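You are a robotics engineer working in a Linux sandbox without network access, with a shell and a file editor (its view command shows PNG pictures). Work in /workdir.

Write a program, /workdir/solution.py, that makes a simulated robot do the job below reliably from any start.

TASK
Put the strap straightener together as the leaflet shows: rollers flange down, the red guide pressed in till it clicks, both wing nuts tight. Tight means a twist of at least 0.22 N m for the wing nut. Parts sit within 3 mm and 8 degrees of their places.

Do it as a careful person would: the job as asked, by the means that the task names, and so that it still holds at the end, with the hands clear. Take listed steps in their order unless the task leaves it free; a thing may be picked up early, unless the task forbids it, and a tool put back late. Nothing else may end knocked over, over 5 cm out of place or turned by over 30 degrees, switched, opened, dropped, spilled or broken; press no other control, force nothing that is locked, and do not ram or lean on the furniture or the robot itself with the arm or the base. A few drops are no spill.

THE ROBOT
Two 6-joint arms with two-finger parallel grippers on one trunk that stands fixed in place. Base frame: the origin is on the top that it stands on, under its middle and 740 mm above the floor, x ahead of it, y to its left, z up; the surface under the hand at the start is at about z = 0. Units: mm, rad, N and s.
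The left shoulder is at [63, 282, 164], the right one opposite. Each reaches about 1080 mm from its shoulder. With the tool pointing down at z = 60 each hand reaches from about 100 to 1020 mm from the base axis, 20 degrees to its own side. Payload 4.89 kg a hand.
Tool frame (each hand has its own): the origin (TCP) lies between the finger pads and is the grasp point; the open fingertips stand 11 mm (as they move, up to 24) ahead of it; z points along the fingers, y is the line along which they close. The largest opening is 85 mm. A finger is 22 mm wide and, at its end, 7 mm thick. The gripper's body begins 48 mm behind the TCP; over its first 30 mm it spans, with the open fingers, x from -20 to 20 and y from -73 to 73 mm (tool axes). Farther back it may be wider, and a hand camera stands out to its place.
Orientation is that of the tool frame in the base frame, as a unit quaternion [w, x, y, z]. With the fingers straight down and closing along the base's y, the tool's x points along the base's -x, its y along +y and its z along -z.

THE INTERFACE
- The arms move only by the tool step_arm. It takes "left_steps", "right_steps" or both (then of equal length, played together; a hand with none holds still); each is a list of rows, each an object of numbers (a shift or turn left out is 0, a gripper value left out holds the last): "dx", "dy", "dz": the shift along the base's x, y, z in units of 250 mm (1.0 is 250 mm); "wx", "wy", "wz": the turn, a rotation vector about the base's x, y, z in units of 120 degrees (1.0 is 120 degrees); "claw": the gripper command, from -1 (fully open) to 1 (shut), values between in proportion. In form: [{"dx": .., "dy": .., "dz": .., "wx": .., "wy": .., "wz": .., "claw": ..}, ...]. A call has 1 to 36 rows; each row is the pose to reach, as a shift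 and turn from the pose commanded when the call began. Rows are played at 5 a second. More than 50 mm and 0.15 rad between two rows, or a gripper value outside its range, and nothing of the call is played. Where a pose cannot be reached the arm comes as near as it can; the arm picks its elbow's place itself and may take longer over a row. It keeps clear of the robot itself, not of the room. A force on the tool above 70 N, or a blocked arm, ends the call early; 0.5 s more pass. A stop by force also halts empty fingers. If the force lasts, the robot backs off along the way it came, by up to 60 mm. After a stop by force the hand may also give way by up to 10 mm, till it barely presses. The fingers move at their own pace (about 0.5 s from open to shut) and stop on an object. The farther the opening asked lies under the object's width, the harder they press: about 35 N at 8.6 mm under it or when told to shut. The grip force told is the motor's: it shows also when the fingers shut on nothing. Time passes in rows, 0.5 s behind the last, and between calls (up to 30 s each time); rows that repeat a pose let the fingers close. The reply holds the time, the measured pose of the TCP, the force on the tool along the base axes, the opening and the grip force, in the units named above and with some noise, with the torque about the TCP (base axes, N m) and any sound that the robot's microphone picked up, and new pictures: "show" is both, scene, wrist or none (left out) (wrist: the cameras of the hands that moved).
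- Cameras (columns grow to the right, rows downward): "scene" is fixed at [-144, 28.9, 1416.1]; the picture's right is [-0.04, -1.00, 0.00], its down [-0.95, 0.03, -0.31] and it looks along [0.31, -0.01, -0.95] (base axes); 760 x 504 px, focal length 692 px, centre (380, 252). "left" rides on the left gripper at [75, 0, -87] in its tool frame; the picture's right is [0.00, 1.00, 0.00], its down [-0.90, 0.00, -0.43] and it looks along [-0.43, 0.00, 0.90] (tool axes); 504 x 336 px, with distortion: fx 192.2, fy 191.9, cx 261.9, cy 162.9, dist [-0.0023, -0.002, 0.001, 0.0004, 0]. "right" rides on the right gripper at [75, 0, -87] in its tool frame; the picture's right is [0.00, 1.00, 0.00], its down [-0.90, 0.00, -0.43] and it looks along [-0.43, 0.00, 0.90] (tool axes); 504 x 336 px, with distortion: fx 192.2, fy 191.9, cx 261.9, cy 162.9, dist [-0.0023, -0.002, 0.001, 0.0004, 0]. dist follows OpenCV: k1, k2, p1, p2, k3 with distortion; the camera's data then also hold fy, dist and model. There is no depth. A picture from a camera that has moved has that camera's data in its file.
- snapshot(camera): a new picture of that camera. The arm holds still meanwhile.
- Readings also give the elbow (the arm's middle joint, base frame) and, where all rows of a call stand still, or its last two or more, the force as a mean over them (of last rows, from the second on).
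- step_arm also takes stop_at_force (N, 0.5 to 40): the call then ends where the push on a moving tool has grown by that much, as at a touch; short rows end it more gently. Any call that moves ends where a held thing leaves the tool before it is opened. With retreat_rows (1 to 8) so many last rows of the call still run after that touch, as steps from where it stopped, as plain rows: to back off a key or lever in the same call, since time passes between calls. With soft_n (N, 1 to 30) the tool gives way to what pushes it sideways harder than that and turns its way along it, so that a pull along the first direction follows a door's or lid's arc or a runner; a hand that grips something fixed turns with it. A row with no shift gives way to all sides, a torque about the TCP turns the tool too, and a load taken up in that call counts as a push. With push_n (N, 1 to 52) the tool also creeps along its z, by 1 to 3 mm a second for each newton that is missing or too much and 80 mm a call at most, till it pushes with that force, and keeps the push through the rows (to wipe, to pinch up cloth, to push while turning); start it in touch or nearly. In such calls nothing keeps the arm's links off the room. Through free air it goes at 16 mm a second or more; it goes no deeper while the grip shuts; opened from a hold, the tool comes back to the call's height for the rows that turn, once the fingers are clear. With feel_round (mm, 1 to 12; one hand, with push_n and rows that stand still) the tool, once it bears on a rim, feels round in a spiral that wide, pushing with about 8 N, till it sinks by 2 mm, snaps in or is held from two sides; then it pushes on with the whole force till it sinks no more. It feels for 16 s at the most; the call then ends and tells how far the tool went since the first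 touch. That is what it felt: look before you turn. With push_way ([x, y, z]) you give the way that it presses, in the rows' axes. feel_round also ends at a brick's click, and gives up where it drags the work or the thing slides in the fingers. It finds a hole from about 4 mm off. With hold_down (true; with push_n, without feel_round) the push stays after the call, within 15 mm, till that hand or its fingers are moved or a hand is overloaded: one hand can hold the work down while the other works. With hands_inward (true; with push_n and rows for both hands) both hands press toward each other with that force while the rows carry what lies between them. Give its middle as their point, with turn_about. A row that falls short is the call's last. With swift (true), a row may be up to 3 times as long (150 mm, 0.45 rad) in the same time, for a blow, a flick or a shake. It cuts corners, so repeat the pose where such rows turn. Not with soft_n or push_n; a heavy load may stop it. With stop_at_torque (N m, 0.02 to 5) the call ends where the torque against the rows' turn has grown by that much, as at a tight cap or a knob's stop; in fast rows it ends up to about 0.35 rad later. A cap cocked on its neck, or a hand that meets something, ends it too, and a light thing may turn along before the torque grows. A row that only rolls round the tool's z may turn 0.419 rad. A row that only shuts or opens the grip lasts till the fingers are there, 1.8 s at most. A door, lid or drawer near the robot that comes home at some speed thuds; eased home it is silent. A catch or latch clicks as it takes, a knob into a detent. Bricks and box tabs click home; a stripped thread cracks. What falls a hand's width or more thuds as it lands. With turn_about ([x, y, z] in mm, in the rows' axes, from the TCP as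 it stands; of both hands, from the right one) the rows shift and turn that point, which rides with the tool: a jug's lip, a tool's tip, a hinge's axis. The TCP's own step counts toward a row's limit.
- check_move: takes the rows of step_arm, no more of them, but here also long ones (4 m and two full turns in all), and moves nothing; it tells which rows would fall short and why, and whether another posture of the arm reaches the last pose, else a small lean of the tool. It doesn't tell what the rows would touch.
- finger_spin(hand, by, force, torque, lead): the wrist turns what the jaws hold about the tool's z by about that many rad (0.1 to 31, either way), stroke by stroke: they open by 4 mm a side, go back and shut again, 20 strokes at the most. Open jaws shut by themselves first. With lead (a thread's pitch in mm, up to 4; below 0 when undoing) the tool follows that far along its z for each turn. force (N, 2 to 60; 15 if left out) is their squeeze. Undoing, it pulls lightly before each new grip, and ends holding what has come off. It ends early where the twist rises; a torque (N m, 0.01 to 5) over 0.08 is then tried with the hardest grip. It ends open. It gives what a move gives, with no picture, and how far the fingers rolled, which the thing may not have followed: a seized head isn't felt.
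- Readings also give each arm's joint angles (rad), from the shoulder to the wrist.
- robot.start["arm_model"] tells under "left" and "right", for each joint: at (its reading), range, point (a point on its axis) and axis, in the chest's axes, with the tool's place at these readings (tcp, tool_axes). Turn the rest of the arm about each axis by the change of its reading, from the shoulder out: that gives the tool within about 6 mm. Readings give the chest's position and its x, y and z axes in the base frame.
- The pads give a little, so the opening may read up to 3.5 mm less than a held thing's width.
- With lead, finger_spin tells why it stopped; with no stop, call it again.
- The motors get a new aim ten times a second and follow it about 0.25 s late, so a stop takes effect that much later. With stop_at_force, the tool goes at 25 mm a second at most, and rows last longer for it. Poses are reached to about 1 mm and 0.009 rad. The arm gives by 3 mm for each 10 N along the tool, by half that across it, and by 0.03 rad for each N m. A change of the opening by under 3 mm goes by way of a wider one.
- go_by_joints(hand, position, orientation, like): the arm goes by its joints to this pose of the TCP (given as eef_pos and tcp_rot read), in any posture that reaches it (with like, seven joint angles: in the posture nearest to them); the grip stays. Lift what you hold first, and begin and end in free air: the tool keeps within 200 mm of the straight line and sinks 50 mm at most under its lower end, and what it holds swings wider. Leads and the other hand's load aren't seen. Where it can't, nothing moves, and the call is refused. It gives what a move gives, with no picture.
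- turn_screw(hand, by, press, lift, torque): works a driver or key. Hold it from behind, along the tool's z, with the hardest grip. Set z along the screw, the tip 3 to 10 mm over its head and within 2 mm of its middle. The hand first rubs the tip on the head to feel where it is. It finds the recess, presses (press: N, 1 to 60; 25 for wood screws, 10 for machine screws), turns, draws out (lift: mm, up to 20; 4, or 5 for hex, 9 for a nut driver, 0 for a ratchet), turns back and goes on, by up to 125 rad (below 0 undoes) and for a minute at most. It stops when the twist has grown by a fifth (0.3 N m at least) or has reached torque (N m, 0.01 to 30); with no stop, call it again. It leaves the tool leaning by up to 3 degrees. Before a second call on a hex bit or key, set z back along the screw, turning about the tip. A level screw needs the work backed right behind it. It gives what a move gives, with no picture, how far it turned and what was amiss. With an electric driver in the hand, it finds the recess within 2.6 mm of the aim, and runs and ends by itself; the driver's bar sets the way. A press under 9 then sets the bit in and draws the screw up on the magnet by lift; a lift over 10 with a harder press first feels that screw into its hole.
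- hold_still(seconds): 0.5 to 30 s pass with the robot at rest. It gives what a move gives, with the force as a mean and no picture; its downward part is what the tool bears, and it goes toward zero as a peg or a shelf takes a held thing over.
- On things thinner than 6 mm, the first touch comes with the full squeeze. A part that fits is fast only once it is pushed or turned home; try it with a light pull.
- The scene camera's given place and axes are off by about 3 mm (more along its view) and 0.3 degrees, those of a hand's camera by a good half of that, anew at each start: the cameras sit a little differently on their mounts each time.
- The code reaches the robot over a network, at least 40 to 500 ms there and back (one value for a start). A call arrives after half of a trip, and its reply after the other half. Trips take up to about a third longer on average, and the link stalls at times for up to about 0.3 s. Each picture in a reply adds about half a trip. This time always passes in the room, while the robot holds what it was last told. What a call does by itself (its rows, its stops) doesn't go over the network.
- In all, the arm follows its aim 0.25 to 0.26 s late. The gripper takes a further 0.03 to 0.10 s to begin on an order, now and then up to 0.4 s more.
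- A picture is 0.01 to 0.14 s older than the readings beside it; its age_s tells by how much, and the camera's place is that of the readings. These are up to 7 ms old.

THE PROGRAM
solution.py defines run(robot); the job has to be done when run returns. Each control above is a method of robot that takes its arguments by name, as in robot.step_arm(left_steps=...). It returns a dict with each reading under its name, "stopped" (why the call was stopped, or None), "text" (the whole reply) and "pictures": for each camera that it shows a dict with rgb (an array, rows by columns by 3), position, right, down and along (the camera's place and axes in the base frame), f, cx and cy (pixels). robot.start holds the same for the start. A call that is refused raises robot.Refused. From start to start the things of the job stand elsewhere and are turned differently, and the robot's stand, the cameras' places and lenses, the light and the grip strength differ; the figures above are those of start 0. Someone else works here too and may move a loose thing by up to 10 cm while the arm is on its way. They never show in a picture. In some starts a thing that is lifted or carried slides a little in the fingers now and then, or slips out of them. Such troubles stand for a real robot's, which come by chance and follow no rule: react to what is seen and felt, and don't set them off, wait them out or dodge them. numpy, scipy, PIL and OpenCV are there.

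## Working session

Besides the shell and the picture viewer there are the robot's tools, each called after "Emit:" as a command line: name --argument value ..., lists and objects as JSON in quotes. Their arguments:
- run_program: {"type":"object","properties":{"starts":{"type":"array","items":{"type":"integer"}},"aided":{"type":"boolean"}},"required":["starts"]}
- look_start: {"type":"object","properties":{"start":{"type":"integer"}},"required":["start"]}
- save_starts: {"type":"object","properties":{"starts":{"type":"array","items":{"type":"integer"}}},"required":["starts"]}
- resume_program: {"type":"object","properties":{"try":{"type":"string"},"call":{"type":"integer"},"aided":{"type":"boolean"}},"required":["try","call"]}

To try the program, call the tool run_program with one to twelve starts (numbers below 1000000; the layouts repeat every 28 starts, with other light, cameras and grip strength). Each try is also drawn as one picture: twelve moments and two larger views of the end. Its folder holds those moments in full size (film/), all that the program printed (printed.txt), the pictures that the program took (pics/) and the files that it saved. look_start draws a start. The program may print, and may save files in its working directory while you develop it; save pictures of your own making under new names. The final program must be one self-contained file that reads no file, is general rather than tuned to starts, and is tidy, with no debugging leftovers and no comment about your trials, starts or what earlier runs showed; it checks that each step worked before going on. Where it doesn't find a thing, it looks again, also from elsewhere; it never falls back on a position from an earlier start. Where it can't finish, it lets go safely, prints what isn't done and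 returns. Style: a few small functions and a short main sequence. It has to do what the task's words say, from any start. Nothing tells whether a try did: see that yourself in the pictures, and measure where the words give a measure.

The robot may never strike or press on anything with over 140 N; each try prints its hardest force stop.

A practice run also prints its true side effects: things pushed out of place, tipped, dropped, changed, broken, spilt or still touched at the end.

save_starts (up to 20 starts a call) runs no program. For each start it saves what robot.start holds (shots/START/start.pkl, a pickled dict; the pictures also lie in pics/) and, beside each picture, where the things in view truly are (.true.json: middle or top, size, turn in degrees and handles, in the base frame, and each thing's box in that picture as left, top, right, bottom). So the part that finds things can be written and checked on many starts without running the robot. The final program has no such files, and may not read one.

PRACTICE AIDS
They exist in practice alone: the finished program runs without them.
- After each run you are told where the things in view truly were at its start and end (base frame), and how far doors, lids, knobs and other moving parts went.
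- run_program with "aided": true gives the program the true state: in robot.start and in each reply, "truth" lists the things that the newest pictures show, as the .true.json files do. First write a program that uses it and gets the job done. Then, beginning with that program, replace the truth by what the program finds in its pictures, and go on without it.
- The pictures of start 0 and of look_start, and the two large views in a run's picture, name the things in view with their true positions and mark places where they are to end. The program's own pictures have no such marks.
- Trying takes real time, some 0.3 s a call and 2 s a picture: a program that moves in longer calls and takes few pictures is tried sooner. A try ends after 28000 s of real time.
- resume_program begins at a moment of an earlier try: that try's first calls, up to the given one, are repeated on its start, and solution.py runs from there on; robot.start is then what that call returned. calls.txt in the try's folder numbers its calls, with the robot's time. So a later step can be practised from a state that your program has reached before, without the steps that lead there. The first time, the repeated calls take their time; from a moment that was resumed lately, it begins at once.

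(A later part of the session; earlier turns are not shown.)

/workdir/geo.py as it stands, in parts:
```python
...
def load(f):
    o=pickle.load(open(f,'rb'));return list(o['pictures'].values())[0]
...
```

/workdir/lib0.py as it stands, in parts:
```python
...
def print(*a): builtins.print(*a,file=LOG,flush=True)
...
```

```bash
cd /workdir; ./ev 029_start16 0 900 190 | grep -vE "PIC|THINGS" | head -120
```

```text
  33.0 CALIB left 0.91 [-1.4 -0.3 -1.4] [257.6, -111.5, 0.0, -93.8, 0.0]
  57.3 PLAN axl(242,94,28 y143 t0 s0) 0.71 left seat [241.7, 94.2, 54.3, -82.4, 0.0] [261.3, -55.7, 56.3, -78.8, 0.0] w 8 cost 0
  83.2 PLAN axl(242,95,28 y143 t0 s0) 0.74 left seat [241.5, 94.9, 54.3, -82.4, 0.0] [261.3, -55.7, 56.3, -78.8, 0.0] w 8 cost 0
  93.9 l assemble/pick_up/grip/step {} [241.2, 95.3, 54.4] w 7.7 F [-1.2, -0.5, 0.2] 
  95.5 GROUP [1, 12, 14, 14, 14, 15]
 106.5 l assemble/insert/insert/press/step {'push_n': 10, 'feel_round': 4} [260.8, -54.4, 57.3] w 7.7 F [0.1, 0.1, 2.0] stopped in row 4 (left hand): it sank and bears again, or is held from
 109.4 SHOWS axle 0 1 True
 109.4 PLAN axl(244,125,28 y170 t0 s0) 0.78 left seat [244.3, 124.6, 54.3, -115.2, 0.0] [286.3, -85.4, 56.3, 251.2, 0.0] w 8 cost 1
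 115.1 PLAN axl(244,125,28 y162 t0 s0) 0.78 left seat [244.2, 124.7, 54.3, -122.7, 0.0] [286.3, -85.4, 56.3, 236.2, 0.0] w 8 cost 1
 125.9 l assemble/pick_up/grip/step {} [245.0, 124.9, 54.5] w 8.3 F [0.1, 0.1, -0.6] 
 137.9 TROUBLE assemble/insert DROPPED axle 1 at [283.8, -88.6, 125.0, -123.8, 0.0]
 157.9 ONBASE axl(301,-74,22 y36 t90 s0) 0.80 [-40.3  40.5  22. ]
 157.9 SURVEY 1000000000000000 axl(301,-74,22 y36 t90 s0) 0.80 cpu 41
 157.9 PLAN axl(301,-74,22 y36 t90 s0) 0.80 left RELAY [300.6, -74.0, 40.3, -54.0, 0.0] [320.0, 290.1, 22.2, 510.0, 0.0] w 46.00000000000006 cost 117
 189.3 l assemble/pick_up/grip/step {} [301.5, -74.5, 40.3] w 46.1 F [-0.1, 0.3, 2.9] 
 200.8 l assemble/set_down/go/step {'stop_at_force': 3} [319.8, 290.7, 22.5] w 46.1 F [-0.6, 0.1, 1.5] stopped in row 6 (left hand): TOUCH
 222.9 ONBASE axl(285,-81,30 y-94 t0 s0) 0.00 [-32.1  25.4  30.1]
 222.9 SURVEY 1000000000000000 cpu 58
 222.9 PLAN axl(254,214,28 y89 t0 s0) 0.64 left seat [253.5, 214.5, 54.3, -61.5, 0.0] [286.3, -85.4, 56.3, -63.8, 0.0] w 8 cost 0
 245.1 PLAN axl(252,214,28 y89 t0 s0) 0.74 left seat [252.4, 214.4, 54.3, -61.5, 0.0] [286.3, -85.4, 56.3, -63.8, 0.0] w 8 cost 0
 255.8 l assemble/pick_up/grip/step {} [252.1, 215.2, 53.7] w 8.0 F [-0.4, -0.3, 0.7] 
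 269.6 l assemble/insert/insert/press/step {'push_n': 10, 'feel_round': 4} [285.5, -84.8, 55.6] w 8.0 F [0.0, 0.4, 0.4] stopped in row 4 (left hand): it sank and bears again, or is held from
 272.7 SHOWS axle 1 1 True
 272.7 PLAN axl(250,185,28 y82 t0 s0) 0.60 left seat [250.2, 184.7, 54.3, -112.5, 0.0] [257.6, -111.5, 56.3, 251.2, 0.0] w 8 cost 1
 278.8 PLAN axl(251,184,28 y143 t0 s0) 0.80 left seat [250.8, 184.4, 54.3, -112.1, 0.0] [257.6, -111.5, 56.3, 251.2, 0.0] w 8 cost 1
 289.5 l assemble/pick_up/grip/step {} [251.2, 185.2, 54.7] w 7.9 F [0.7, -0.5, 0.0] 
 303.3 l assemble/insert/insert/press/step {'push_n': 10, 'feel_round': 4} [257.8, -110.9, 56.9] w 7.9 F [-0.1, -0.2, 1.4] stopped in row 4 (left hand): it sank and bears again, or is held f
 306.0 SHOWS axle 2 1 True
 306.0 PLAN axl(248,155,28 y126 t0 s0) 0.75 left seat [248.1, 155.0, 54.3, -83.7, 0.0] [283.0, -141.5, 56.3, -78.8, 0.0] w 8 cost 1
 312.2 PLAN axl(248,155,28 y126 t0 s0) 0.77 left seat [247.7, 154.8, 54.3, -83.7, 0.0] [283.0, -141.5, 56.3, -78.8, 0.0] w 8 cost 1
 323.3 l assemble/pick_up/grip/step {} [248.5, 154.7, 54.1] w 7.6 F [-0.7, -0.3, -0.6] 
 337.4 l assemble/insert/insert/press/step {'push_n': 10, 'feel_round': 4} [282.3, -141.5, 55.8] w 7.6 F [-0.1, 0.2, 0.6] stopped in row 4 (left hand): it sank and bears again, or is held fr
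 340.1 SHOWS axle 3 1 True
 392.2 PLAN axl(500,374,28 y-114 t0 s0) 0.63 left seat [500.0, 374.2, 54.3, -54.3, 0.0] [254.4, -167.4, 56.3, -48.9, 0.0] w 8 cost 70
 424.7 l assemble/choose/approach/travel/go/step {} [504.2, 378.2, 184.1] w 35.0 F [-2.2, 0.7, 1.6] stopped in row 22 (left hand): the force on the tool passed its limit at 77 N (the reading
 424.7 TROUBLE assemble/choose/approach/travel/go stopped in row 22 (left hand): the force on the tool passed its limit at 77 N (the readings are from after the stop)
 446.8 ONBASE axl(227,-178,41 y-93 t0 s0) 0.05 [ 68.  -26.7  41. ]
 446.8 SURVEY 1111000000000000 cpu 117
 513.3 PLAN axl(322,289,4 y-120 t90 s0) 0.55 left RELAY [334.1, 310.2, 25.5, 60.2, -45.0] [309.3, 121.5, 47.0, 60.0, 45.0] w 8 cost 0
 555.0 PLAN axl(322,289,4 y-120 t90 s0) 0.59 left RELAY [334.4, 310.2, 25.5, 60.1, -45.0] [309.3, 121.5, 47.0, 60.0, 45.0] w 8 cost 0
 577.2 l assemble/pick_up/grip/step {} [333.5, 309.9, 25.6] w 7.6 F [0.1, 0.1, -0.1] 
 580.3 l assemble/set_down/travel/go/step {} [334.4, 310.9, 124.5] w 0.0 F [0.1, -0.4, 0.5] stopped in row 1 (left hand): the held thing left the tool; 
 580.3 TROUBLE assemble/set_down/travel/go stopped in row 1 (left hand): the held thing left the tool
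 600.6 ONBASE axl(244,-180,41 y83 t0 s0) 0.07 [68.9 -8.9 41. ]
 600.6 SURVEY 1111000000000000 cpu 196
 676.5 PLAN axl(321,254,4 y-108 t90 s0) 0.54 left RELAY [328.7, 277.1, 25.5, 71.9, -45.0] [309.3, 121.4, 47.0, 60.0, 45.0] w 8 cost 0
 718.3 PLAN axl(322,254,4 y-108 t90 s0) 0.55 left RELAY [329.0, 276.8, 25.5, 72.0, -45.0] [309.3, 121.4, 47.0, 60.0, 45.0] w 8 cost 0
 739.7 l assemble/pick_up/grip/step {} [329.4, 277.4, 25.9] w 8.3 F [0.0, -0.2, -0.5] 
 748.0 l assemble/set_down/go/step {'stop_at_force': 3} [308.7, 121.9, 47.9] w 7.6 F [0.2, -0.4, 0.2] stopped in row 7 (left hand): TOUCH
 770.0 ONBASE axl(254,-167,30 y-94 t0 s0) 0.00 [56.   0.1 29.9]
 770.0 SURVEY 1111000000000000 cpu 271
```

```bash
cd /workdir; ls runs/029_start16 runs/029_start16/film | head -40; ./ev 029_start16 340 520 400 | grep -E "THINGS|PIC" | head -40
```

```text
runs/029_start16:
calls.txt
data.pkl
film
film.png
log.txt
pics
printed.txt
solution.py

runs/029_start16/film:
00_0s.png
01_54s.png
02_119s.png
03_265s.png
04_418s.png
05_707s.png
06_988s.png
07_1252s.png
08_1544s.png
09_2152s.png
10_2661s.png
11_3136s.png
 340.1 PIC 39 assemble/look [282.3, -141.7, 126.3, -78.9, -0.6]
 345.0 PIC 40 assemble/choose/find/sweep/looks/look [470.0, 151.2, 397.3, -90.2, -0.1]
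 359.8 THINGS cov(388,-59,17 y-103 t0 s0) 0.81 whi(401,154,10 y99 t0 s0) 0.84 ora(106,-135,10 y-171 t0 s0) 0.83 whi(141,135,10 y-163 t0 s0) 0.78 ora(439,-357,10 y175 t0 s0) 0.80 whi(134,23,10 y168 t0 s0) 0.78 win(177,-121,10 y252 t0 s0) 0.74 gui(417,-415,16 y18 t0 s0) 0.75 win(249,-362,10 y-14 t0 s0) 0.70 spa(384,-305,11 y-170 t0 s0) 0.68 spa(125,-193,11 y22 t0 s0) 0.66 axl(323,290,4 y-120 t90 s0)
 392.2 THINGS ora(105,-135,10 y-78 t0 s0) 0.82 whi(401,153,10 y99 t0 s0) 0.82 whi(134,23,10 y-112 t0 s0) 0.79 whi(141,135,10 y-137 t0 s0) 0.77 cov(388,-59,17 y-103 t0 s0) 0.69 win(176,-121,10 y253 t0 s0) 0.68 spa(125,-194,11 y-83 t0 s0) 0.68 spa(383,-305,11 y-170 t0 s0) 0.65 win(248,-362,10 y-13 t0 s0) 0.69 axl(512,407,4 y-86 t90 s0) 0.71 axl(322,290,4 y-120 t90 s0) 0.54 cov(583,377,21 y-143 t0 s0
 446.8 THINGS ora(106,-135,10 y-173 t0 s0) 0.81 cov(389,-59,17 y257 t0 s0) 0.77 win(177,-121,10 y73 t0 s0) 0.74 spa(125,-193,11 y24 t0 s0) 0.70 whi(135,23,10 y-112 t0 s0) 0.71 axl(322,290,4 y-119 t90 s0) 0.54 win(248,-362,10 y-15 t0 s0) 0.46 whi(401,153,10 y99 t0 s0) 0.82 whi(141,135,10 y-137 t0 s0) 0.77 spa(383,-305,11 y-170 t0 s0) 0.65 cov(583,377,21 y-143 t0 s0) 0.37 axl(181,540,28 y43 t0 s0) 0
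 464.8 PIC 58 assemble/choose/find/sweep/looks/look [468.5, 149.5, 399.7, -90.2, 0.1]
 479.4 THINGS cov(388,-59,17 y257 t0 s0) 0.83 whi(401,154,10 y166 t0 s0) 0.85 ora(105,-135,10 y-173 t0 s0) 0.83 ora(439,-357,10 y175 t0 s0) 0.81 whi(134,23,10 y-112 t0 s0) 0.79 whi(141,135,10 y168 t0 s0) 0.76 win(176,-121,10 y74 t0 s0) 0.74 gui(417,-414,16 y17 t0 s0) 0.74 win(248,-361,10 y-13 t0 s0) 0.66 spa(383,-305,11 y-159 t0 s0) 0.68 spa(124,-193,11 y-157 t0 s0) 0.65 axl(323,291,4 y-120 t90 s0
 513.3 THINGS ora(105,-135,10 y-163 t0 s0) 0.83 whi(401,154,10 y-111 t0 s0) 0.82 whi(134,23,10 y-152 t0 s0) 0.79 whi(141,135,10 y-33 t0 s0) 0.76 cov(388,-59,17 y-103 t0 s0) 0.69 spa(125,-194,11 y-73 t0 s0) 0.69 win(176,-121,10 y73 t0 s0) 0.67 win(248,-362,10 y-12 t0 s0) 0.68 spa(383,-305,11 y168 t0 s0) 0.63 gui(418,-414,16 y13 t0 s0) 0.73 axl(536,423,4 y96 t90 s0) 0.72 axl(322,289,4 y-120 t90 s0) 
```

```bash
cd /workdir; ./ev 029_start16 770 3000 190 | grep -vE "PIC|THINGS|ONBASE" | head -90
```

```text
 770.0 SURVEY 1111000000000000 cpu 271
 905.4 TROUBLE assemble/choose/plan no grasp is in reach
 955.1 SHOWS axle 0 5 False
 955.1 SHOWS axle 1 5 False
 955.1 SHOWS axle 2 5 False
 955.1 SHOWS axle 3 5 False
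 955.1 SURVEY 0000000000000000 cpu 371
1113.5 TROUBLE assemble/choose/plan no grasp is in reach
1148.0 SURVEY 1111000000000000 cpu 467
1380.4 PLAN axl(543,293,4 y89 t90 s0) 0.54 left RELAY [542.5, 268.2, 23.1, -90.8, -56.2] [290.0, -290.9, 48.3, 270.0, 33.8] w 8 cost 40
1380.4 TROUBLE assemble/choose/refind the part is not where it was seen
1403.8 SURVEY 1111000000000000 cpu 593
1590.1 TROUBLE assemble/choose/plan no grasp is in reach
1644.6 SHOWS axle 0 5 False
1644.6 SHOWS axle 1 5 False
1644.6 SHOWS axle 2 5 False
1644.6 SHOWS axle 3 5 False
1644.6 SURVEY 0000000000000000 cpu 731
1836.8 PLAN axl(319,142,23 y10 t0 s0) 0.52 left seat [319.3, 141.6, 49.3, -49.9, 0.0] [261.4, -55.7, 56.3, -48.7, 0.0] w 8 cost 0
1877.6 PLAN axl(320,142,23 y141 t0 s0) 0.61 left seat [319.9, 141.5, 49.3, -53.9, 0.0] [261.4, -55.7, 56.3, -48.7, 0.0] w 8 cost 0
1892.1 l assemble/pick_up/grip/step {} [319.1, 141.9, 48.8] w 8.0 F [0.0, 0.1, 0.7] 
1918.5 l assemble/insert/insert/press/step {'push_n': 10, 'feel_round': 4} [262.6, -55.6, 78.3] w 7.5 F [-0.1, 0.1, 8.5]  the left tool went since the first touch: [1.2, -0.4, 0.3]
1940.4 l assemble/insert/insert/press/step {'push_n': 10, 'feel_round': 4} [262.8, -57.6, 78.2] w 7.5 F [0.5, -0.7, 6.4]  the left tool went since the first touch: [0.8, -0.4, 0.1]
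1962.2 l assemble/insert/insert/press/step {'push_n': 10, 'feel_round': 4} [265.3, -55.5, 78.1] w 7.5 F [0.3, -0.6, 10.0]  the left tool went since the first touch: [0.7, 0.5, -0.2]
1987.8 l assemble/insert/insert/press/step {'push_n': 10, 'feel_round': 4} [261.2, -54.3, 78.0] w 7.5 F [0.7, -0.5, 7.8]  the left tool went since the first touch: [0.6, -0.6, -0.1]
2009.5 l assemble/insert/insert/press/step {'push_n': 10, 'feel_round': 4} [261.8, -58.1, 78.2] w 7.5 F [0.0, -0.8, 8.2]  the left tool went since the first touch: [0.6, -0.2, -0.1]
2011.2 TROUBLE assemble/insert/insert the part does not go in
2040.9 SURVEY 1111000000000000 cpu 864
2120.2 TROUBLE assemble/choose/plan no grasp is in reach
2172.6 SURVEY 1111000000000000 cpu 928
2349.8 TROUBLE assemble/choose/plan no grasp is in reach
2404.5 SHOWS axle 0 5 False
2404.5 SHOWS axle 1 5 False
2404.5 SHOWS axle 2 5 False
2404.5 SHOWS axle 3 5 False
2404.5 SURVEY 0000000000000000 cpu 1057
2596.6 PLAN axl(320,142,23 y-37 t0 s0) 0.53 left seat [320.1, 142.2, 49.3, -66.7, 0.0] [261.3, -55.6, 56.3, -63.7, 0.0] w 8 cost 0
2637.3 PLAN axl(321,142,23 y-2 t0 s0) 0.62 left seat [320.9, 142.2, 49.3, -46.6, 0.0] [261.3, -55.6, 56.3, -48.7, 0.0] w 8 cost 0
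2652.5 l assemble/pick_up/grip/step {} [321.3, 142.7, 49.0] w 7.9 F [-1.0, -0.8, 0.8] 
2660.0 TROUBLE assemble/insert/insert/settle/go the arm fell short
2661.4 TROUBLE assemble/rise/go the arm fell short
2684.9 SURVEY 0000000000000000 axl(287,-41,22 y-152 t90 s0) 0.84 cpu 1185
2684.9 PLAN axl(287,-41,22 y-152 t90 s0) 0.84 left RELAY [287.1, -40.7, 40.1, -62.3, 0.0] [320.0, 110.0, 22.2, 330.0, 0.0] w 46.000000000000085 cost 115
2721.5 l assemble/pick_up/go/step {'stop_at_force': 8} [287.4, -40.6, 66.9] w 54.2 F [1.0, 0.8, 3.4] stopped in row 2 (left hand): TOUCH
2721.5 TROUBLE assemble/pick_up/go stopped in row 2 (left hand): TOUCH
2744.6 SURVEY 0000000000000000 axl(287,-40,22 y-152 t90 s0) 0.84 cpu 1211
2744.6 PLAN axl(287,-40,22 y-152 t90 s0) 0.84 left RELAY [287.3, -40.5, 39.8, -61.8, 0.0] [350.0, 230.0, 22.2, 360.0, 0.0] w 46.00000000000003 cost 132
2781.0 l assemble/pick_up/go/step {'stop_at_force': 8} [288.3, -41.6, 61.8] w 55.6 F [1.3, -0.1, 1.1] stopped in row 2 (left hand): TOUCH
2781.0 TROUBLE assemble/pick_up/go stopped in row 2 (left hand): TOUCH
2804.2 SURVEY 0000000000000000 axl(287,-40,22 y-152 t90 s0) 0.84 cpu 1235
2804.2 PLAN axl(287,-40,22 y-152 t90 s0) 0.84 left RELAY [274.2, -47.5, 42.7, 28.2, 0.0] [312.5, 217.1, 24.8, 420.0, 0.0] w 7.901506724761106 cost 130
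2841.7 l assemble/pick_up/grip/step {} [273.4, -47.5, 42.3] w 7.9 F [1.0, -1.1, 1.1] 
2848.6 l assemble/set_down/go/step {'stop_at_force': 3} [312.4, 217.1, 24.5] w 7.9 F [-1.0, 0.3, 0.5] stopped in row 5 (left hand): TOUCH
2870.0 SURVEY 1111000000000000 cpu 1255
2940.9 PLAN axl(323,228,4 y-120 t90 s0) 0.55 left RELAY [334.9, 248.6, 25.5, 60.2, -45.0] [309.3, 121.4, 47.0, 60.0, 45.0] w 8 cost 0
2982.0 PLAN axl(323,227,4 y-120 t90 s0) 0.58 left RELAY [335.1, 248.1, 25.5, 60.3, -45.0] [309.3, 121.4, 47.0, 60.0, 45.0] w 8 cost 0
```

```bash
cd /workdir; for s in 14 19; do echo == $s; ./ev 029_start$s 0 4000 150 | grep -E "TROUBLE|RELAY|SURVEY|CALIB|GROUP|PLAN axl" | sed 's/assemble\///; s/ cpu.*//' | head -64; done
```

```text
== 14
  31.4 CALIB left 0.85 [ 1.   0.3 -1.3] [248.1, 15.9, 0.0, -90.7, 0.0]
  54.6 PLAN axl(105,129,28 y-55 t0 s0) 0.68 left seat [104.7, 129.0, 54.3, -130.2, 0.0] [248.8, 71.9, 56.3, 239.3, 0.0] w 8 cost 1
  77.8 PLAN axl(103,129,28 y-55 t0 s0) 0.82 left seat [103.3, 129.0, 54.3, -160.2, 0.0] [248.8, 71.9, 56.3, 209.3, 0.0] w 8 cost 1
  90.9 GROUP [4, 14, 14, 14, 15]
 109.0 PLAN axl(101,158,28 y107 t0 s0) 0.80 left seat [96.0, 156.8, 53.8, -162.6, -11.2] [271.3, 41.1, 55.8, 209.4, -11.2] w 8 cost 2
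 114.2 PLAN axl(100,158,28 y162 t0 s0) 0.83 left seat [95.5, 157.4, 53.8, -168.0, -11.2] [270.8, 42.2, 55.8, 194.4, -11.2] w 8 cost 2
 148.1 PLAN axl(98,187,28 y131 t0 s0) 0.83 left seat [92.9, 186.6, 53.8, -169.4, -11.2] [243.6, 14.4, 55.8, 194.4, -11.2] w 8 cost 2
 153.4 PLAN axl(98,189,28 y-169 t0 s0) 0.83 left seat [89.3, 185.0, 53.7, -154.2, -22.5] [240.1, 11.0, 55.7, 209.4, -22.5] w 8 cost 3
 223.4 CALIB right 0.88 [ 1.5  2.3 -1.6] [247.8, 14.6, 0.0, -90.8, 0.0]
 223.4 PLAN axl(95,219,28 y95 t0 s0) 0.81 right seat [94.6, 218.7, 54.3, 170.1, 0.0] [275.6, -12.7, 56.3, 164.5, 0.0] w 8 cost 4
 229.4 PLAN axl(94,219,28 y95 t0 s0) 0.76 right seat [93.7, 218.8, 54.3, 170.1, 0.0] [274.4, -13.8, 56.3, 164.2, 0.0] w 8 cost 4
 256.9 PLAN axl(92,248,28 y157 t0 s0) 0.73 right seat [88.6, 252.2, 53.8, 127.1, -11.2] [243.5, -37.6, 55.8, 119.4, -11.2] w 8 cost 7
 262.7 PLAN axl(92,248,28 y23 t0 s0) 0.82 right seat [91.7, 248.2, 54.3, 158.0, 0.0] [245.8, -41.7, 56.3, 149.4, 0.0] w 8 cost 3
 290.1 TROUBLE insert DROPPED axle 4 at [245.2, -38.2, 125.0, 149.4, 0.0]
 308.5 SURVEY 1111000000000000 axl(266,-45,22 y152 t90 s0) 0.81
 308.5 PLAN axl(266,-45,22 y152 t90 s0) 0.81 right RELAY [265.9, -44.8, 40.4, 61.9, 0.0] [260.0, 326.5, 22.2, 390.0, 0.0] w 46.00000000000006 cost 116
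 368.0 SURVEY 1111000000000000
 403.1 PLAN axl(263,327,4 y-60 t90 s0) 0.59 left RELAY [275.0, 306.4, 25.5, -59.9, -45.0] [309.3, 278.0, 47.0, 60.0, 45.0] w 8 cost 0
 413.8 PLAN axl(264,328,4 y-60 t90 s0) 0.57 left RELAY [275.7, 306.9, 25.5, -60.3, -45.0] [309.3, 278.0, 47.0, 60.0, 45.0] w 8 cost 0
 461.5 SURVEY 1111000000000000
 487.9 TROUBLE choose/plan no grasp is in reach
 521.7 SURVEY 1111000000000000
 591.4 PLAN axl(506,408,28 y-108 t0 s0) 0.53 left seat [492.7, 405.4, 53.3, 11.9, 33.8] [234.4, -44.0, 55.3, 14.4, 33.8] w 8 cost 54
 629.0 PLAN axl(501,409,28 y-108 t0 s0) 0.44 left seat [488.1, 406.6, 53.3, 11.9, 33.8] [234.4, -44.0, 55.3, 14.4, 33.8] w 8 cost 4
 634.5 TROUBLE pick_up the part has gone
 659.7 SURVEY 1111000000000000
 796.4 TROUBLE choose/plan no grasp is in reach
 838.3 SURVEY 1111000000000000
 981.6 PLAN axl(510,418,28 y-108 t0 s0) 0.50 left seat [497.5, 412.2, 53.3, 26.9, 33.8] [235.5, -47.8, 55.3, 29.3, 33.8] w 8 cost 25
1006.0 PLAN axl(512,419,28 y-108 t0 s0) 0.38 left seat [500.3, 413.1, 53.3, 26.9, 33.8] [235.5, -47.8, 55.3, 29.3, 33.8] w 8 cost 37
1017.2 TROUBLE pick_up the fingers did not close on the part
1039.0 SURVEY 1111000000000000
1174.3 PLAN axl(318,294,23 y180 t0 s0) 0.61 right seat [318.2, 293.9, 49.3, 59.9, 0.0] [247.5, -40.8, 56.3, 59.4, 0.0] w 8 cost 0
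1201.6 PLAN axl(318,294,23 y-149 t0 s0) 0.58 right seat [317.9, 294.1, 49.3, 46.3, 0.0] [247.5, -40.8, 56.3, 44.4, 0.0] w 8 cost 0
1253.5 SURVEY 1111100000000000
1501.7 SURVEY 1111111111000000
1759.1 SURVEY 1111111111111000
1840.0 SURVEY 1111111111111100
1878.9 TROUBLE insert DROPPED wing nut 14 at [279.7, 104.3, 104.7, 97.1, 0.0]
1896.9 SURVEY 1111111111111100 win(254,115,52 y-177 t90 s-17) 0.46
1896.9 PLAN win(254,115,52 y-177 t90 s-17) 0.46 left RELAY [253.8, 115.3, 69.2, 2.6, 0.0] [350.0, -151.6, 24.3, 240.0, 0.0] w 37.24157366117515 cost 1
1924.8 TROUBLE pick_up the fingers did not close on the part
1947.3 SURVEY 1111111111111100 win(237,125,36 y-179 t0 s0) 0.40
1947.3 PLAN win(237,125,36 y-179 t0 s0) 0.40 left RELAY [236.6, 125.1, 53.1, 0.8, 0.0] [320.0, 238.1, 26.8, 360.0, 0.0] w 37.900000000000006 cost 132
1972.5 TROUBLE pick_up/go stopped in row 3 (left hand): TOUCH
1994.0 SURVEY 1111111111111100
2038.3 TROUBLE insert DROPPED wing nut 14 at [280.8, 104.3, 103.4, 97.0, 0.0]
2055.9 SURVEY 1111111111111100 win(237,123,40 y-137 t0 s0) 0.42
2055.9 PLAN win(237,123,40 y-137 t0 s0) 0.42 left RELAY [236.8, 123.4, 56.9, 43.2, 0.0] [320.0, 237.9, 26.8, 390.0, 0.0] w 37.899999999999984 cost 129
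2087.4 TROUBLE pick_up/go stopped in row 4 (left hand): TOUCH
2107.6 SURVEY 1111111111111100
2136.9 PLAN win(344,135,6 y209 t120 s0) 0.56 left RELAY [344.1, 134.8, 23.4, 29.0, 0.0] [290.0, 237.8, 23.3, 420.0, 0.0] w 37.90000000000002 cost 100
2163.6 PLAN win(345,134,6 y213 t120 s0) 0.56 left RELAY [344.9, 133.9, 23.4, 33.1, 0.0] [290.0, 237.8, 23.3, 420.0, 0.0] w 37.90000000000001 cost 100
2212.3 SURVEY 1111111111111100 win(236,125,36 y6 t0 s0) 0.40
2212.3 PLAN win(236,125,36 y6 t0 s0) 0.40 left RELAY [236.1, 125.1, 52.9, -174.2, 0.0] [290.0, -182.2, 26.8, 210.0, 0.0] w 37.89999999999999 cost 129
2238.4 TROUBLE pick_up/go stopped in row 3 (left hand): TOUCH
2258.1 SURVEY 1111111111111100
2258.1 PLAN win(289,234,6 y241 t120 s0) 0.56 left RELAY [296.3, 247.3, 22.3, 60.5, -56.2] [272.7, -182.2, 23.2, 0.0, 40.0] w 38 cost 1
2283.2 PLAN win(290,236,6 y240 t120 s0) 0.57 left RELAY [297.4, 248.8, 22.3, 60.0, -56.2] [272.7, -182.2, 23.2, 0.0, 40.0] w 38 cost 1
2339.0 SURVEY 1111111111111100
2380.7 TROUBLE insert DROPPED wing nut 14 at [279.6, 104.5, 94.7, 97.0, 0.0]
2398.4 SURVEY 1111111111111100 win(277,108,54 y35 t0 s0) 0.56
2398.4 PLAN win(277,108,54 y35 t0 s0) 0.56 left RELAY [277.0, 108.0, 70.4, -144.9, 0.0] [290.0, -182.3, 26.8, 240.0, 0.0] w 37.90000000000003 cost 111
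2427.9 TROUBLE pick_up the fingers did not close on the part
== 19
  31.3 CALIB left 0.92 [ 1.   2.5 -1.6] [244.5, 37.1, 0.0, -82.0, 0.0]
  54.0 PLAN axl(210,256,28 y149 t0 s0) 0.76 left seat [212.7, 252.2, 53.8, -60.8, -11.2] [239.6, 88.8, 55.8, -52.0, -11.2] w 8 cost 0
  74.0 PLAN axl(209,257,28 y-29 t0 s0) 0.83 left seat [210.6, 252.3, 53.8, -74.2, -11.2] [238.6, 88.2, 55.8, -67.0, -11.2] w 8 cost 0
  85.1 GROUP [3, 14, 14, 15, 15]
 105.1 PLAN axl(219,285,28 y-88 t0 s0) 0.75 left seat [222.0, 275.6, 53.7, -73.4, -22.5] [270.6, 60.2, 55.7, -67.1, -22.5] w 8 cost 3
 110.0 PLAN axl(221,286,28 y-88 t0 s0) 0.80 left seat [223.3, 277.1, 53.7, -73.4, -22.5] [270.6, 60.2, 55.7, -67.1, -22.5] w 8 cost 2
 186.7 CALIB right 0.9 [-0.4  0.  -0.2] [244.9, 38.3, 0.0, -82.1, 0.0]
 186.7 PLAN axl(231,314,28 y-85 t0 s0) 0.78 right seat [230.6, 313.7, 54.3, 49.8, 0.0] [244.2, 37.4, 56.3, 52.9, 0.0] w 8 cost 2
 194.9 PLAN axl(231,314,28 y139 t0 s0) 0.79 right seat [230.9, 313.9, 54.3, 49.5, 0.0] [244.9, 38.3, 56.3, 52.9, 0.0] w 8 cost 3
 219.6 PLAN axl(241,342,28 y-64 t0 s0) 0.81 right seat [240.4, 337.5, 53.8, 85.7, 11.2] [275.2, 9.4, 55.8, 82.7, 11.2] w 8 cost 3
 225.4 PLAN axl(242,342,28 y-64 t0 s0) 0.85 right seat [241.6, 342.0, 54.3, 55.7, 0.0] [275.8, 14.1, 56.3, 52.7, 0.0] w 8 cost 5
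 247.8 TROUBLE insert DROPPED axle 3 at [268.7, 71.4, 124.9, 53.2, 0.0]
 267.8 SURVEY 1110000000000000
 267.8 PLAN axl(328,122,4 y150 t90 s0) 0.59 right RELAY [307.0, 134.1, 25.5, 150.4, -45.0] [320.0, -226.2, 47.0, 270.0, 45.0] w 8 cost 53
 293.2 PLAN axl(329,121,4 y151 t90 s0) 0.58 right RELAY [329.3, 121.1, 24.8, 151.0, 0.0] [380.0, -97.7, 24.8, 30.0, 0.0] w 7.901506724761134 cost 101
 341.9 SURVEY 1110000000000000
 341.9 PLAN axl(383,-96,4 y29 t90 s0) 0.62 right RELAY [363.9, -107.0, 26.8, 29.5, 33.8] [320.0, -224.9, 44.6, 90.0, -56.2] w 8 cost 2
 371.3 PLAN axl(381,-97,4 y30 t90 s0) 0.62 right RELAY [362.6, -107.6, 26.8, 30.2, 33.8] [320.0, -224.9, 44.6, 90.0, -56.2] w 8 cost 1
 416.9 SURVEY 1110000000000000
 416.9 PLAN axl(252,370,28 y-96 t0 s0) 0.60 right seat [252.2, 369.6, 54.3, 83.9, 0.0] [275.6, 14.1, 56.3, 82.8, 0.0] w 8 cost 2
 432.5 PLAN axl(252,371,28 y95 t0 s0) 0.78 right seat [251.5, 370.9, 54.3, 124.9, 0.0] [275.6, 14.1, 56.3, 112.8, 0.0] w 8 cost 4
 508.8 TROUBLE choose/plan no grasp is in reach
 555.1 SURVEY 1111000000000000
 729.3 TROUBLE choose/plan no grasp is in reach
 779.0 SURVEY 1111000000000000
 998.0 PLAN axl(247,-456,28 y-4 t0 s0) 0.59 left seat [244.2, -442.7, 53.3, -79.4, 33.8] [243.9, -7.6, 55.3, -52.0, 33.8] w 8 cost 55
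1003.9 TROUBLE choose/refind the part is not where it was seen
1025.3 SURVEY 1111000000000000
1162.1 TROUBLE choose/plan no grasp is in reach
1200.3 SURVEY 1111000000000000
1419.2 PLAN axl(248,-456,28 y-1 t0 s0) 0.59 left seat [247.9, -439.0, 52.0, 89.0, -45.0] [250.4, -34.6, 54.0, 262.9, -45.0] w 8 cost 55
1425.2 TROUBLE choose/approach/travel/go the arm fell short
1428.0 TROUBLE let_go/rise/go the arm fell short
1447.2 SURVEY 1111000000000000
1615.3 PLAN axl(321,-249,23 y-144 t0 s0) 0.61 right seat [320.8, -248.5, 49.3, 21.5, 0.0] [252.1, -18.4, 56.3, 22.8, 0.0] w 8 cost 0
1654.0 PLAN axl(321,-248,23 y-144 t0 s0) 0.61 right seat [321.4, -248.1, 49.3, 21.5, 0.0] [252.1, -18.4, 56.3, 22.8, 0.0] w 8 cost 0
1707.8 SURVEY 1111100000000000
1902.1 TROUBLE insert/insert the part does not go in
1928.6 SURVEY 1111110000000000
2172.6 SURVEY 1111111111000000
2347.4 SURVEY 1111111111111000
2408.4 SURVEY 1111111111111100
2443.8 TROUBLE insert DROPPED wing nut 14 at [262.5, 127.9, 93.0, 98.9, 0.0]
2461.1 SURVEY 1111111111111100 win(262,119,50 y149 t0 s0) 0.63
2461.1 PLAN win(262,119,50 y149 t0 s0) 0.63 left RELAY [262.0, 119.4, 68.2, -120.6, 0.0] [320.0, -128.7, 28.3, 240.0, 0.0] w 14.815325108927084 cost 1
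2491.2 TROUBLE pick_up/go stopped in row 3 (left hand): TOUCH
2510.6 SURVEY 1111111111111100 win(253,113,51 y65 t120 s0) 0.62
2510.6 PLAN win(253,113,51 y65 t120 s0) 0.62 left RELAY [252.5, 112.7, 67.5, 65.4, 0.0] [320.0, -128.7, 23.3, 30.0, 0.0] w 37.90000000000006 cost 129
2561.0 SURVEY 1111111111111100
2614.2 TROUBLE insert DROPPED wing nut 14 at [262.9, 131.4, 98.4, 98.9, 0.0]
2631.2 SURVEY 1111111111111100 win(277,151,28 y126 t0 s0) 0.70
2682.7 TROUBLE tighten the fingers have lost the nut
2703.4 SURVEY 1111111111111100
2703.4 PLAN win(348,116,8 y249 t90 s17) 0.60 left RELAY [343.1, 117.8, 25.8, -21.4, 0.0] [315.7, 234.2, 25.7, 330.0, 0.0] w 19.00000000000003 cost 104
2727.7 PLAN win(347,115,8 y250 t90 s17) 0.62 left RELAY [347.5, 115.2, 25.8, -19.8, 0.0] [350.0, 231.7, 25.7, 360.0, 0.0] w 19.00000000000003 cost 100
2776.3 SURVEY 1111111111111100
2776.3 PLAN win(345,231,8 y275 t90 s17) 0.61 left RELAY [343.6, 244.0, 24.4, -85.4, 45.0] [320.0, 244.8, 22.9, 270.0, -45.0] w 38 cost 11
2804.7 PLAN win(346,232,8 y272 t90 s-17) 0.59 left RELAY [345.0, 244.6, 24.4, 92.2, -45.0] [328.4, 246.3, 22.9, 240.0, 45.0] w 38 cost 17
2863.1 SURVEY 1111111111111100
3029.5 PLAN win(322,-128,6 y392 t120 s0) 0.54 left RELAY [309.1, -136.1, 22.3, -147.7, -56.2] [328.7, 246.8, 23.2, 240.0, 40.0] w 38 cost 2
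3045.1 PLAN win(322,-129,6 y391 t120 s0) 0.64 left RELAY [308.9, -136.4, 22.3, -148.7, -56.2] [328.7, 246.8, 23.2, 240.0, 40.0] w 38 cost 2
```

```bash
cd /workdir; ./ev 029_start19 1707 1990 220 | grep -vE "THINGS" | head -50; echo; ./ev 029_start16 2596 2690 260 | grep -vE "THINGS" | head -30; grep -n "" runs/029_start16/calls.txt | awk '$0 ~ /26[56][0-9]\./' | head -20 | cut -c1-250
```

```text
1707.8 SURVEY 1111100000000000 cpu 680
1707.8 PLAN whi(72,168,10 y-43 t0 s0) 0.73 right seat [71.5, 168.4, 31.5, 107.4, 0.0] [237.4, 93.1, 49.5, 97.9, 0.0] w 32 cost 0
1727.0 PIC 236 assemble/choose/look [71.1, 166.5, 101.1, 107.6, 0.1]
1727.0 PLAN whi(71,169,10 y106 t0 s0) 0.77 right seat [71.2, 168.6, 31.5, 61.3, 0.0] [237.4, 93.1, 49.5, 97.9, 0.0] w 32 cost 0
1734.0 PIC 237 assemble/pick_up/look [72.8, 171.6, 57.7, 61.3, -0.1]
1740.5 r assemble/pick_up/grip/step {} [70.3, 167.7, 31.3] w 32.0 F [-0.1, -0.1, 1.3] 
1744.8 PIC 238 assemble/insert/insert/look [236.7, 95.0, 125.6, 97.5, 0.3] ('roller', [-0.2, -0.3, -20.6], 0)
1761.3 r assemble/insert/insert/press/step {'push_n': 10, 'feel_round': 4} [234.9, 92.5, 49.3] w 32.0 F [2.1, 0.7, 0.0] stopped in row 4 (right hand): it sank and bears again, or is held from two sides;  the right tool w
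1763.9 PIC 239 assemble/look [233.9, 92.5, 126.8, 98.4, 0.1]
1763.9 SHOWS white roller 5 1 True
1763.9 PLAN ora(159,167,10 y-66 t0 s0) 0.77 right seat [159.4, 167.2, 31.5, 99.5, 0.0] [267.9, 69.1, 49.5, 112.7, 0.0] w 32 cost 3
1769.4 PIC 240 assemble/choose/look [160.1, 166.1, 101.0, 99.3, -0.4]
1769.4 PLAN ora(159,168,10 y-66 t0 s0) 0.83 right seat [159.1, 167.7, 31.5, 99.5, 0.0] [267.9, 69.1, 49.5, 112.7, 0.0] w 32 cost 3
1774.3 PIC 241 assemble/pick_up/look [159.0, 168.6, 58.4, 99.3, 0.0]
1780.7 r assemble/pick_up/grip/step {} [159.0, 167.4, 31.0] w 31.1 F [0.7, 0.0, 0.0] 
1784.5 PIC 242 assemble/insert/insert/look [266.7, 67.6, 125.8, 112.7, -0.1] ('roller', [-0.6, -0.0, -20.8], 0)
1807.0 r assemble/insert/insert/press/step {'push_n': 10, 'feel_round': 4} [269.8, 68.5, 83.7] w 31.1 F [0.3, -0.4, 7.0]  the right tool went since the first touch: [0.6, -0.8, -0.1]
1808.6 PIC 243 assemble/insert/insert/look [267.5, 67.0, 121.6, 113.1, -0.1] ('roller', [-1.1, -0.1, -20.6], 0)
1830.9 r assemble/insert/insert/press/step {'push_n': 10, 'feel_round': 4} [269.0, 70.7, 83.6] w 31.1 F [-0.8, 0.6, 7.0]  the right tool went since the first touch: [0.3, 1.7, -0.1]
1832.2 PIC 244 assemble/insert/insert/look [267.9, 69.4, 122.4, 112.6, -0.2] ('roller', [-0.4, 0.1, -20.4], 0)
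1854.7 r assemble/insert/insert/press/step {'push_n': 10, 'feel_round': 4} [270.9, 68.7, 83.8] w 31.1 F [-1.0, -0.1, 7.4]  the right tool went since the first touch: [0.9, -0.1, 0.0]
1856.1 PIC 245 assemble/insert/insert/look [272.5, 68.8, 121.5, 112.8, 0.3] ('roller', [0.3, 0.4, -20.5], 1)
1876.9 r assemble/insert/insert/press/step {'push_n': 10, 'feel_round': 4} [269.1, 69.0, 76.1] w 30.5 F [-1.6, 1.0, 1.1] stopped in row 4 (right hand): it sank and bears again, or is held from two sides;  the right tool 
1878.5 PIC 246 assemble/insert/insert/look [271.1, 69.7, 125.6, 112.8, 0.6] ('roller', [-0.8, 0.4, -19.6], 7)
1900.8 r assemble/insert/insert/press/step {'push_n': 10, 'feel_round': 4} [269.2, 67.4, 83.5] w 30.5 F [-0.5, 1.0, 7.5]  the right tool went since the first touch: [0.7, -0.8, -0.1]
1902.1 TROUBLE assemble/insert/insert the part does not go in
1907.6 r assemble/set_down/go/step {'stop_at_force': 3} [157.8, 168.2, 32.1] w 30.5 F [-0.1, -0.1, 0.4] stopped in row 6 (right hand): TOUCH
1928.6 ONBASE ora(275,14,29 y-82 t0 s0) -0.00 [28.2 26.8 28.5]
1928.6 ONBASE whi(253,-18,29 y-82 t0 s0) -0.00 [56.2  0.  28.5]
1928.6 SURVEY 1111110000000000 cpu 711
1928.6 PLAN ora(159,167,10 y95 t0 s0) 0.79 right seat [163.5, 166.3, 31.0, -10.1, -11.2] [272.4, 68.8, 49.0, -7.2, -11.2] w 32 cost 0
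1954.2 PIC 252 assemble/choose/look [175.8, 165.3, 98.4, -10.2, -11.1]
1954.2 PLAN ora(158,167,10 y95 t0 s0) 0.82 right seat [162.7, 166.6, 31.0, -10.1, -11.2] [272.4, 68.8, 49.0, -7.2, -11.2] w 32 cost 0
1959.4 PIC 253 assemble/pick_up/look [168.7, 164.8, 58.3, -10.2, -11.1]
1965.9 r assemble/pick_up/grip/step {} [162.3, 166.3, 31.3] w 30.7 F [-0.5, -0.7, 1.5] 
1969.7 PIC 254 assemble/insert/insert/look [273.6, 69.9, 124.9, -7.4, -11.4] ('roller', [-0.4, -0.5, -21.4], 0)
1984.7 r assemble/insert/insert/press/step {'push_n': 10, 'feel_round': 4} [271.7, 66.8, 49.8] w 30.7 F [-1.5, 2.6, 0.9] stopped in row 4 (right hand): it sank and bears again, or is held from two sides;  the right tool 
1987.3 PIC 255 assemble/look [271.2, 66.0, 126.0, -6.3, -11.8]
1987.3 SHOWS orange roller 6 1 True
1987.3 PLAN whi(380,286,10 y7 t0 s0) 0.70 right seat [380.1, 285.9, 31.5, 51.8, 0.0] [244.1, 37.8, 49.5, 82.7, 0.0] w 32 cost 3

2596.6 PLAN axl(320,142,23 y-37 t0 s0) 0.53 left seat [320.1, 142.2, 49.3, -66.7, 0.0] [261.3, -55.6, 56.3, -63.7, 0.0] w 8 cost 0
2631.6 PIC 330 assemble/choose/overhead/looks/look [321.4, 143.4, 108.2, -1.6, 0.1]
2637.3 PIC 331 assemble/choose/overhead/looks/look [318.1, 143.2, 110.1, -121.6, 0.1]
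2637.3 PLAN axl(321,142,23 y-2 t0 s0) 0.62 left seat [320.9, 142.2, 49.3, -46.6, 0.0] [261.3, -55.6, 56.3, -48.7, 0.0] w 8 cost 0
2646.1 PIC 332 assemble/pick_up/look [322.0, 141.1, 76.4, -46.5, -0.1]
2652.5 l assemble/pick_up/grip/step {} [321.3, 142.7, 49.0] w 7.9 F [-1.0, -0.8, 0.8] 
2657.0 PIC 333 assemble/insert/insert/look [260.5, -56.1, 123.7, -48.9, -0.1] ('axle', [-0.4, -0.3, -25.7], 0)
2660.0 TROUBLE assemble/insert/insert/settle/go the arm fell short
2661.4 TROUBLE assemble/rise/go the arm fell short
2684.9 ONBASE axl(287,-41,22 y-152 t90 s0) 0.84 [-72.6  24.6  21.9]
2684.9 SURVEY 0000000000000000 axl(287,-41,22 y-152 t90 s0) 0.84 cpu 1185
2684.9 PLAN axl(287,-41,22 y-152 t90 s0) 0.84 left RELAY [287.1, -40.7, 40.1, -62.3, 0.0] [320.0, 110.0, 22.2, 330.0, 0.0] w 46.000000000000085 cost 115
1280:1280 2651.5 s step_arm
1281:1281 2652.5 s step_arm
1282:1282 2654.4 s step_arm
1283:1283 2654.5 s check_move
1284:1284 2657.0 s step_arm
1285:1285 2657.2 s snapshot
1286:1286 2660.0 s step_arm
1287:1287 2661.4 s step_arm
1288:1288 2662.5 s step_arm
1289:1289 2663.9 s step_arm
1290:1290 2664.1 s check_move
1291:1291 2665.4 s step_arm
1292:1292 2665.5 s snapshot
1293:1293 2665.9 s check_move
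```

```bash
cd /workdir; cat > t43.py <<'E'
import pickle,sys,numpy as np
D=pickle.load(open('runs/%s/data.pkl'%sys.argv[1],'rb'))
a,b=float(sys.argv[2]),float(sys.argv[3])
for i,d in enumerate(D):
    if a<=d['clock']<=b:
        r=d['reply'];print(i,round(d['clock']),d['hand'],d['tag'][-28:],r['left_eef_pos'],r['left_joint angles'],'| R',r['right_eef_pos'],r['right_joint angles'][:4])
E
python3 t43.py 029_start16 1870 1900; python3 t43.py 029_start16 2560 2690; python3 - <<'E'
import pickle
D=pickle.load(open('/workdir/runs/029_start16/data.pkl','rb'))
print(D[334]['reply']['text'][:1500])
E
```

```text
240 1872 left e/choose/overhead/looks/look [319.1, 142.1, 111.5] [0.457, -0.145, 0.0, 2.347, 2.204, 1.569, 0.429] | R [-156.3, -316.4, 716.3] [2.105, -0.065, 0.0, 0.396]
241 1878 left e/choose/overhead/looks/look [320.4, 140.9, 110.3] [0.457, -0.138, 0.0, 2.344, 2.204, 1.566, -1.66] | R [-156.3, -316.4, 716.3] [2.105, -0.065, 0.0, 0.396]
242 1886 left assemble/pick_up/look [318.8, 142.5, 76.5] [0.459, -0.068, 0.0, 2.396, 2.325, 1.571, -0.482] | R [-156.2, -316.4, 716.3] [2.105, -0.065, 0.0, 0.396]
243 1897 left assemble/insert/insert/look [262.2, -56.8, 126.4] [0.906, 0.168, 0.0, 1.986, 2.161, 1.567, 0.056] | R [-156.3, -316.4, 716.3] [2.105, -0.065, 0.0, 0.396]
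322 2562 left e/find/sweep/keep/looks/look [292.7, -361.4, 219.8] [1.115, 0.822, 0.0, 0.728, 1.555, 1.571, -0.452] | R [-155.9, -314.6, 714.0] [2.094, -0.075, 0.0, 0.421]
323 2578 left se/find/comb/keep/looks/look [118.0, -298.6, 220.3] [1.304, 0.55, 0.0, 1.185, 1.733, 1.571, -0.002] | R [-155.9, -314.4, 714.0] [2.094, -0.075, 0.0, 0.419]
324 2580 left se/find/comb/keep/looks/look [120.0, -101.1, 217.0] [1.197, 0.086, 0.0, 1.819, 1.906, 1.569, 0.0] | R [-156.0, -314.4, 714.0] [2.094, -0.075, 0.0, 0.419]
325 2584 left se/find/comb/keep/looks/look [121.5, 100.2, 220.6] [0.958, -0.452, 0.0, 2.238, 1.784, 1.573, 0.0] | R [-155.9, -314.4, 714.0] [2.094, -0.075, 0.0, 0.419]
326 2587 left se/find/comb/keep/looks/look [299.0, 300.7, 220.6] [-0.058, -0.654, 0.0, 2.323, 1.669, 1.574, -0.003] | R [-155.9, -314.5, 714.0] [2.094, -0.075, 0.0, 0.421]
327 2590 left se/find/comb/keep/looks/look [300.7, 101.1, 221.2] [0.578, -0.237, 0.0, 2.105, 1.871, 1.566, -0.002] | R [-155.9, -314.5, 714.0] [2.094, -0.075, 0.0, 0.421]
328 2594 left se/find/comb/keep/looks/look [301.7, -99.7, 220.9] [0.901, 0.202, 0.0, 1.67, 1.866, 1.573, 0.0] | R [-156.0, -314.4, 714.0] [2.094, -0.075, 0.0, 0.421]
329 2597 left se/find/comb/keep/looks/look [297.2, -302.1, 220.2] [1.075, 0.649, 0.0, 1.025, 1.679, 1.566, 0.0] | R [-155.9, -314.4, 714.0] [2.094, -0.075, 0.0, 0.421]
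330 2632 left e/choose/overhead/looks/look [321.4, 143.4, 108.2] [0.457, -0.134, 0.0, 2.349, 2.213, 1.574, 0.428] | R [-156.0, -314.4, 714.0] [2.094, -0.075, 0.0, 0.419]
331 2637 left e/choose/overhead/looks/look [318.1, 143.2, 110.1] [0.456, -0.145, 0.0, 2.349, 2.201, 1.567, -1.667] | R [-155.9, -314.4, 713.9] [2.094, -0.075, 0.0, 0.419]
332 2646 left assemble/pick_up/look [322.0, 141.1, 76.4] [0.457, -0.061, 0.0, 2.389, 2.327, 1.569, -0.354] | R [-155.9, -314.4, 714.0] [2.094, -0.075, 0.0, 0.419]
333 2657 left assemble/insert/insert/look [260.5, -56.1, 123.7] [0.906, 0.171, 0.0, 1.986, 2.155, 1.566, 0.052] | R [-155.9, -314.5, 714.0] [2.094, -0.075, 0.0, 0.421]
334 2665 left assemble/survey/looks/look [262.6, -55.2, 200.1] [0.906, 0.082, 0.0, 1.868, 1.95, 1.571, 0.059] | R [-155.9, -314.4, 714.0] [2.094, -0.075, 0.0, 0.419]
335 2671 left assemble/survey/looks/look [274.5, -69.8, 170.0] [0.906, 0.154, 0.0, 1.871, 2.028, 1.573, 2.414] | R [-155.9, -314.4, 714.0] [2.094, -0.075, 0.0, 0.419]
336 2676 left assemble/survey/looks/look [301.5, -103.1, 128.8] [0.904, 0.295, 0.0, 1.81, 2.103, 1.573, 0.843] | R [-156.0, -314.4, 714.0] [2.094, -0.075, 0.0, 0.419]
337 2680 left assemble/survey/looks/look [270.5, -129.1, 170.9] [0.972, 0.274, 0.0, 1.716, 1.988, 1.566, -0.661] | R [-155.9, -314.4, 714.0] [2.094, -0.075, 0.0, 0.419]
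338 2685 left assemble/survey/looks/look [242.4, -97.0, 129.1] [0.986, 0.234, 0.0, 1.892, 2.128, 1.573, -2.222] | R [-155.9, -314.4, 714.0] [2.094, -0.075, 0.0, 0.419]
clock: 2665.4
left_eef_pos: [262.6, -55.2, 200.1]
left_tcp_rot: [0.0, 0.411, 0.912, 0.0]
left_contact_force: [0.0, 0.0, 0.5]
left_torque: [-0.02, -0.01, -0.02]
left_width: 12.5
left_gripper_force: 0.0
left_joint angles: [0.906, 0.082, 0.0, 1.868, 1.95, 1.571, 0.059]
left_elbow: [71.8, 387.2, 591.4]
right_eef_pos: [-155.9, -314.4, 714.0]
right_tcp_rot: [0.002, 0.867, -0.499, 0.003]
right_contact_force: [-1.0, -0.8, 0.1]
right_torque: [-0.02, 0.01, -0.02]
right_width: 85.2
right_gripper_force: 0.0
right_joint angles: [2.094, -0.075, 0.0, 0.419, 0.339, 1.571, -0.002]
right_elbow: [68.9, -450.0, 588.0]
left joints allow a turn about the tool's z of: [2.967, -2.967]
chest position: [0.2, 0.1, 164.1]
chest axes: [[1.0, 0.0, 0.0], [0.0, 1.0, 0.0], [0.0, 0.0, 1.0]]
stops so far: 1, the hardest at 77 N
```

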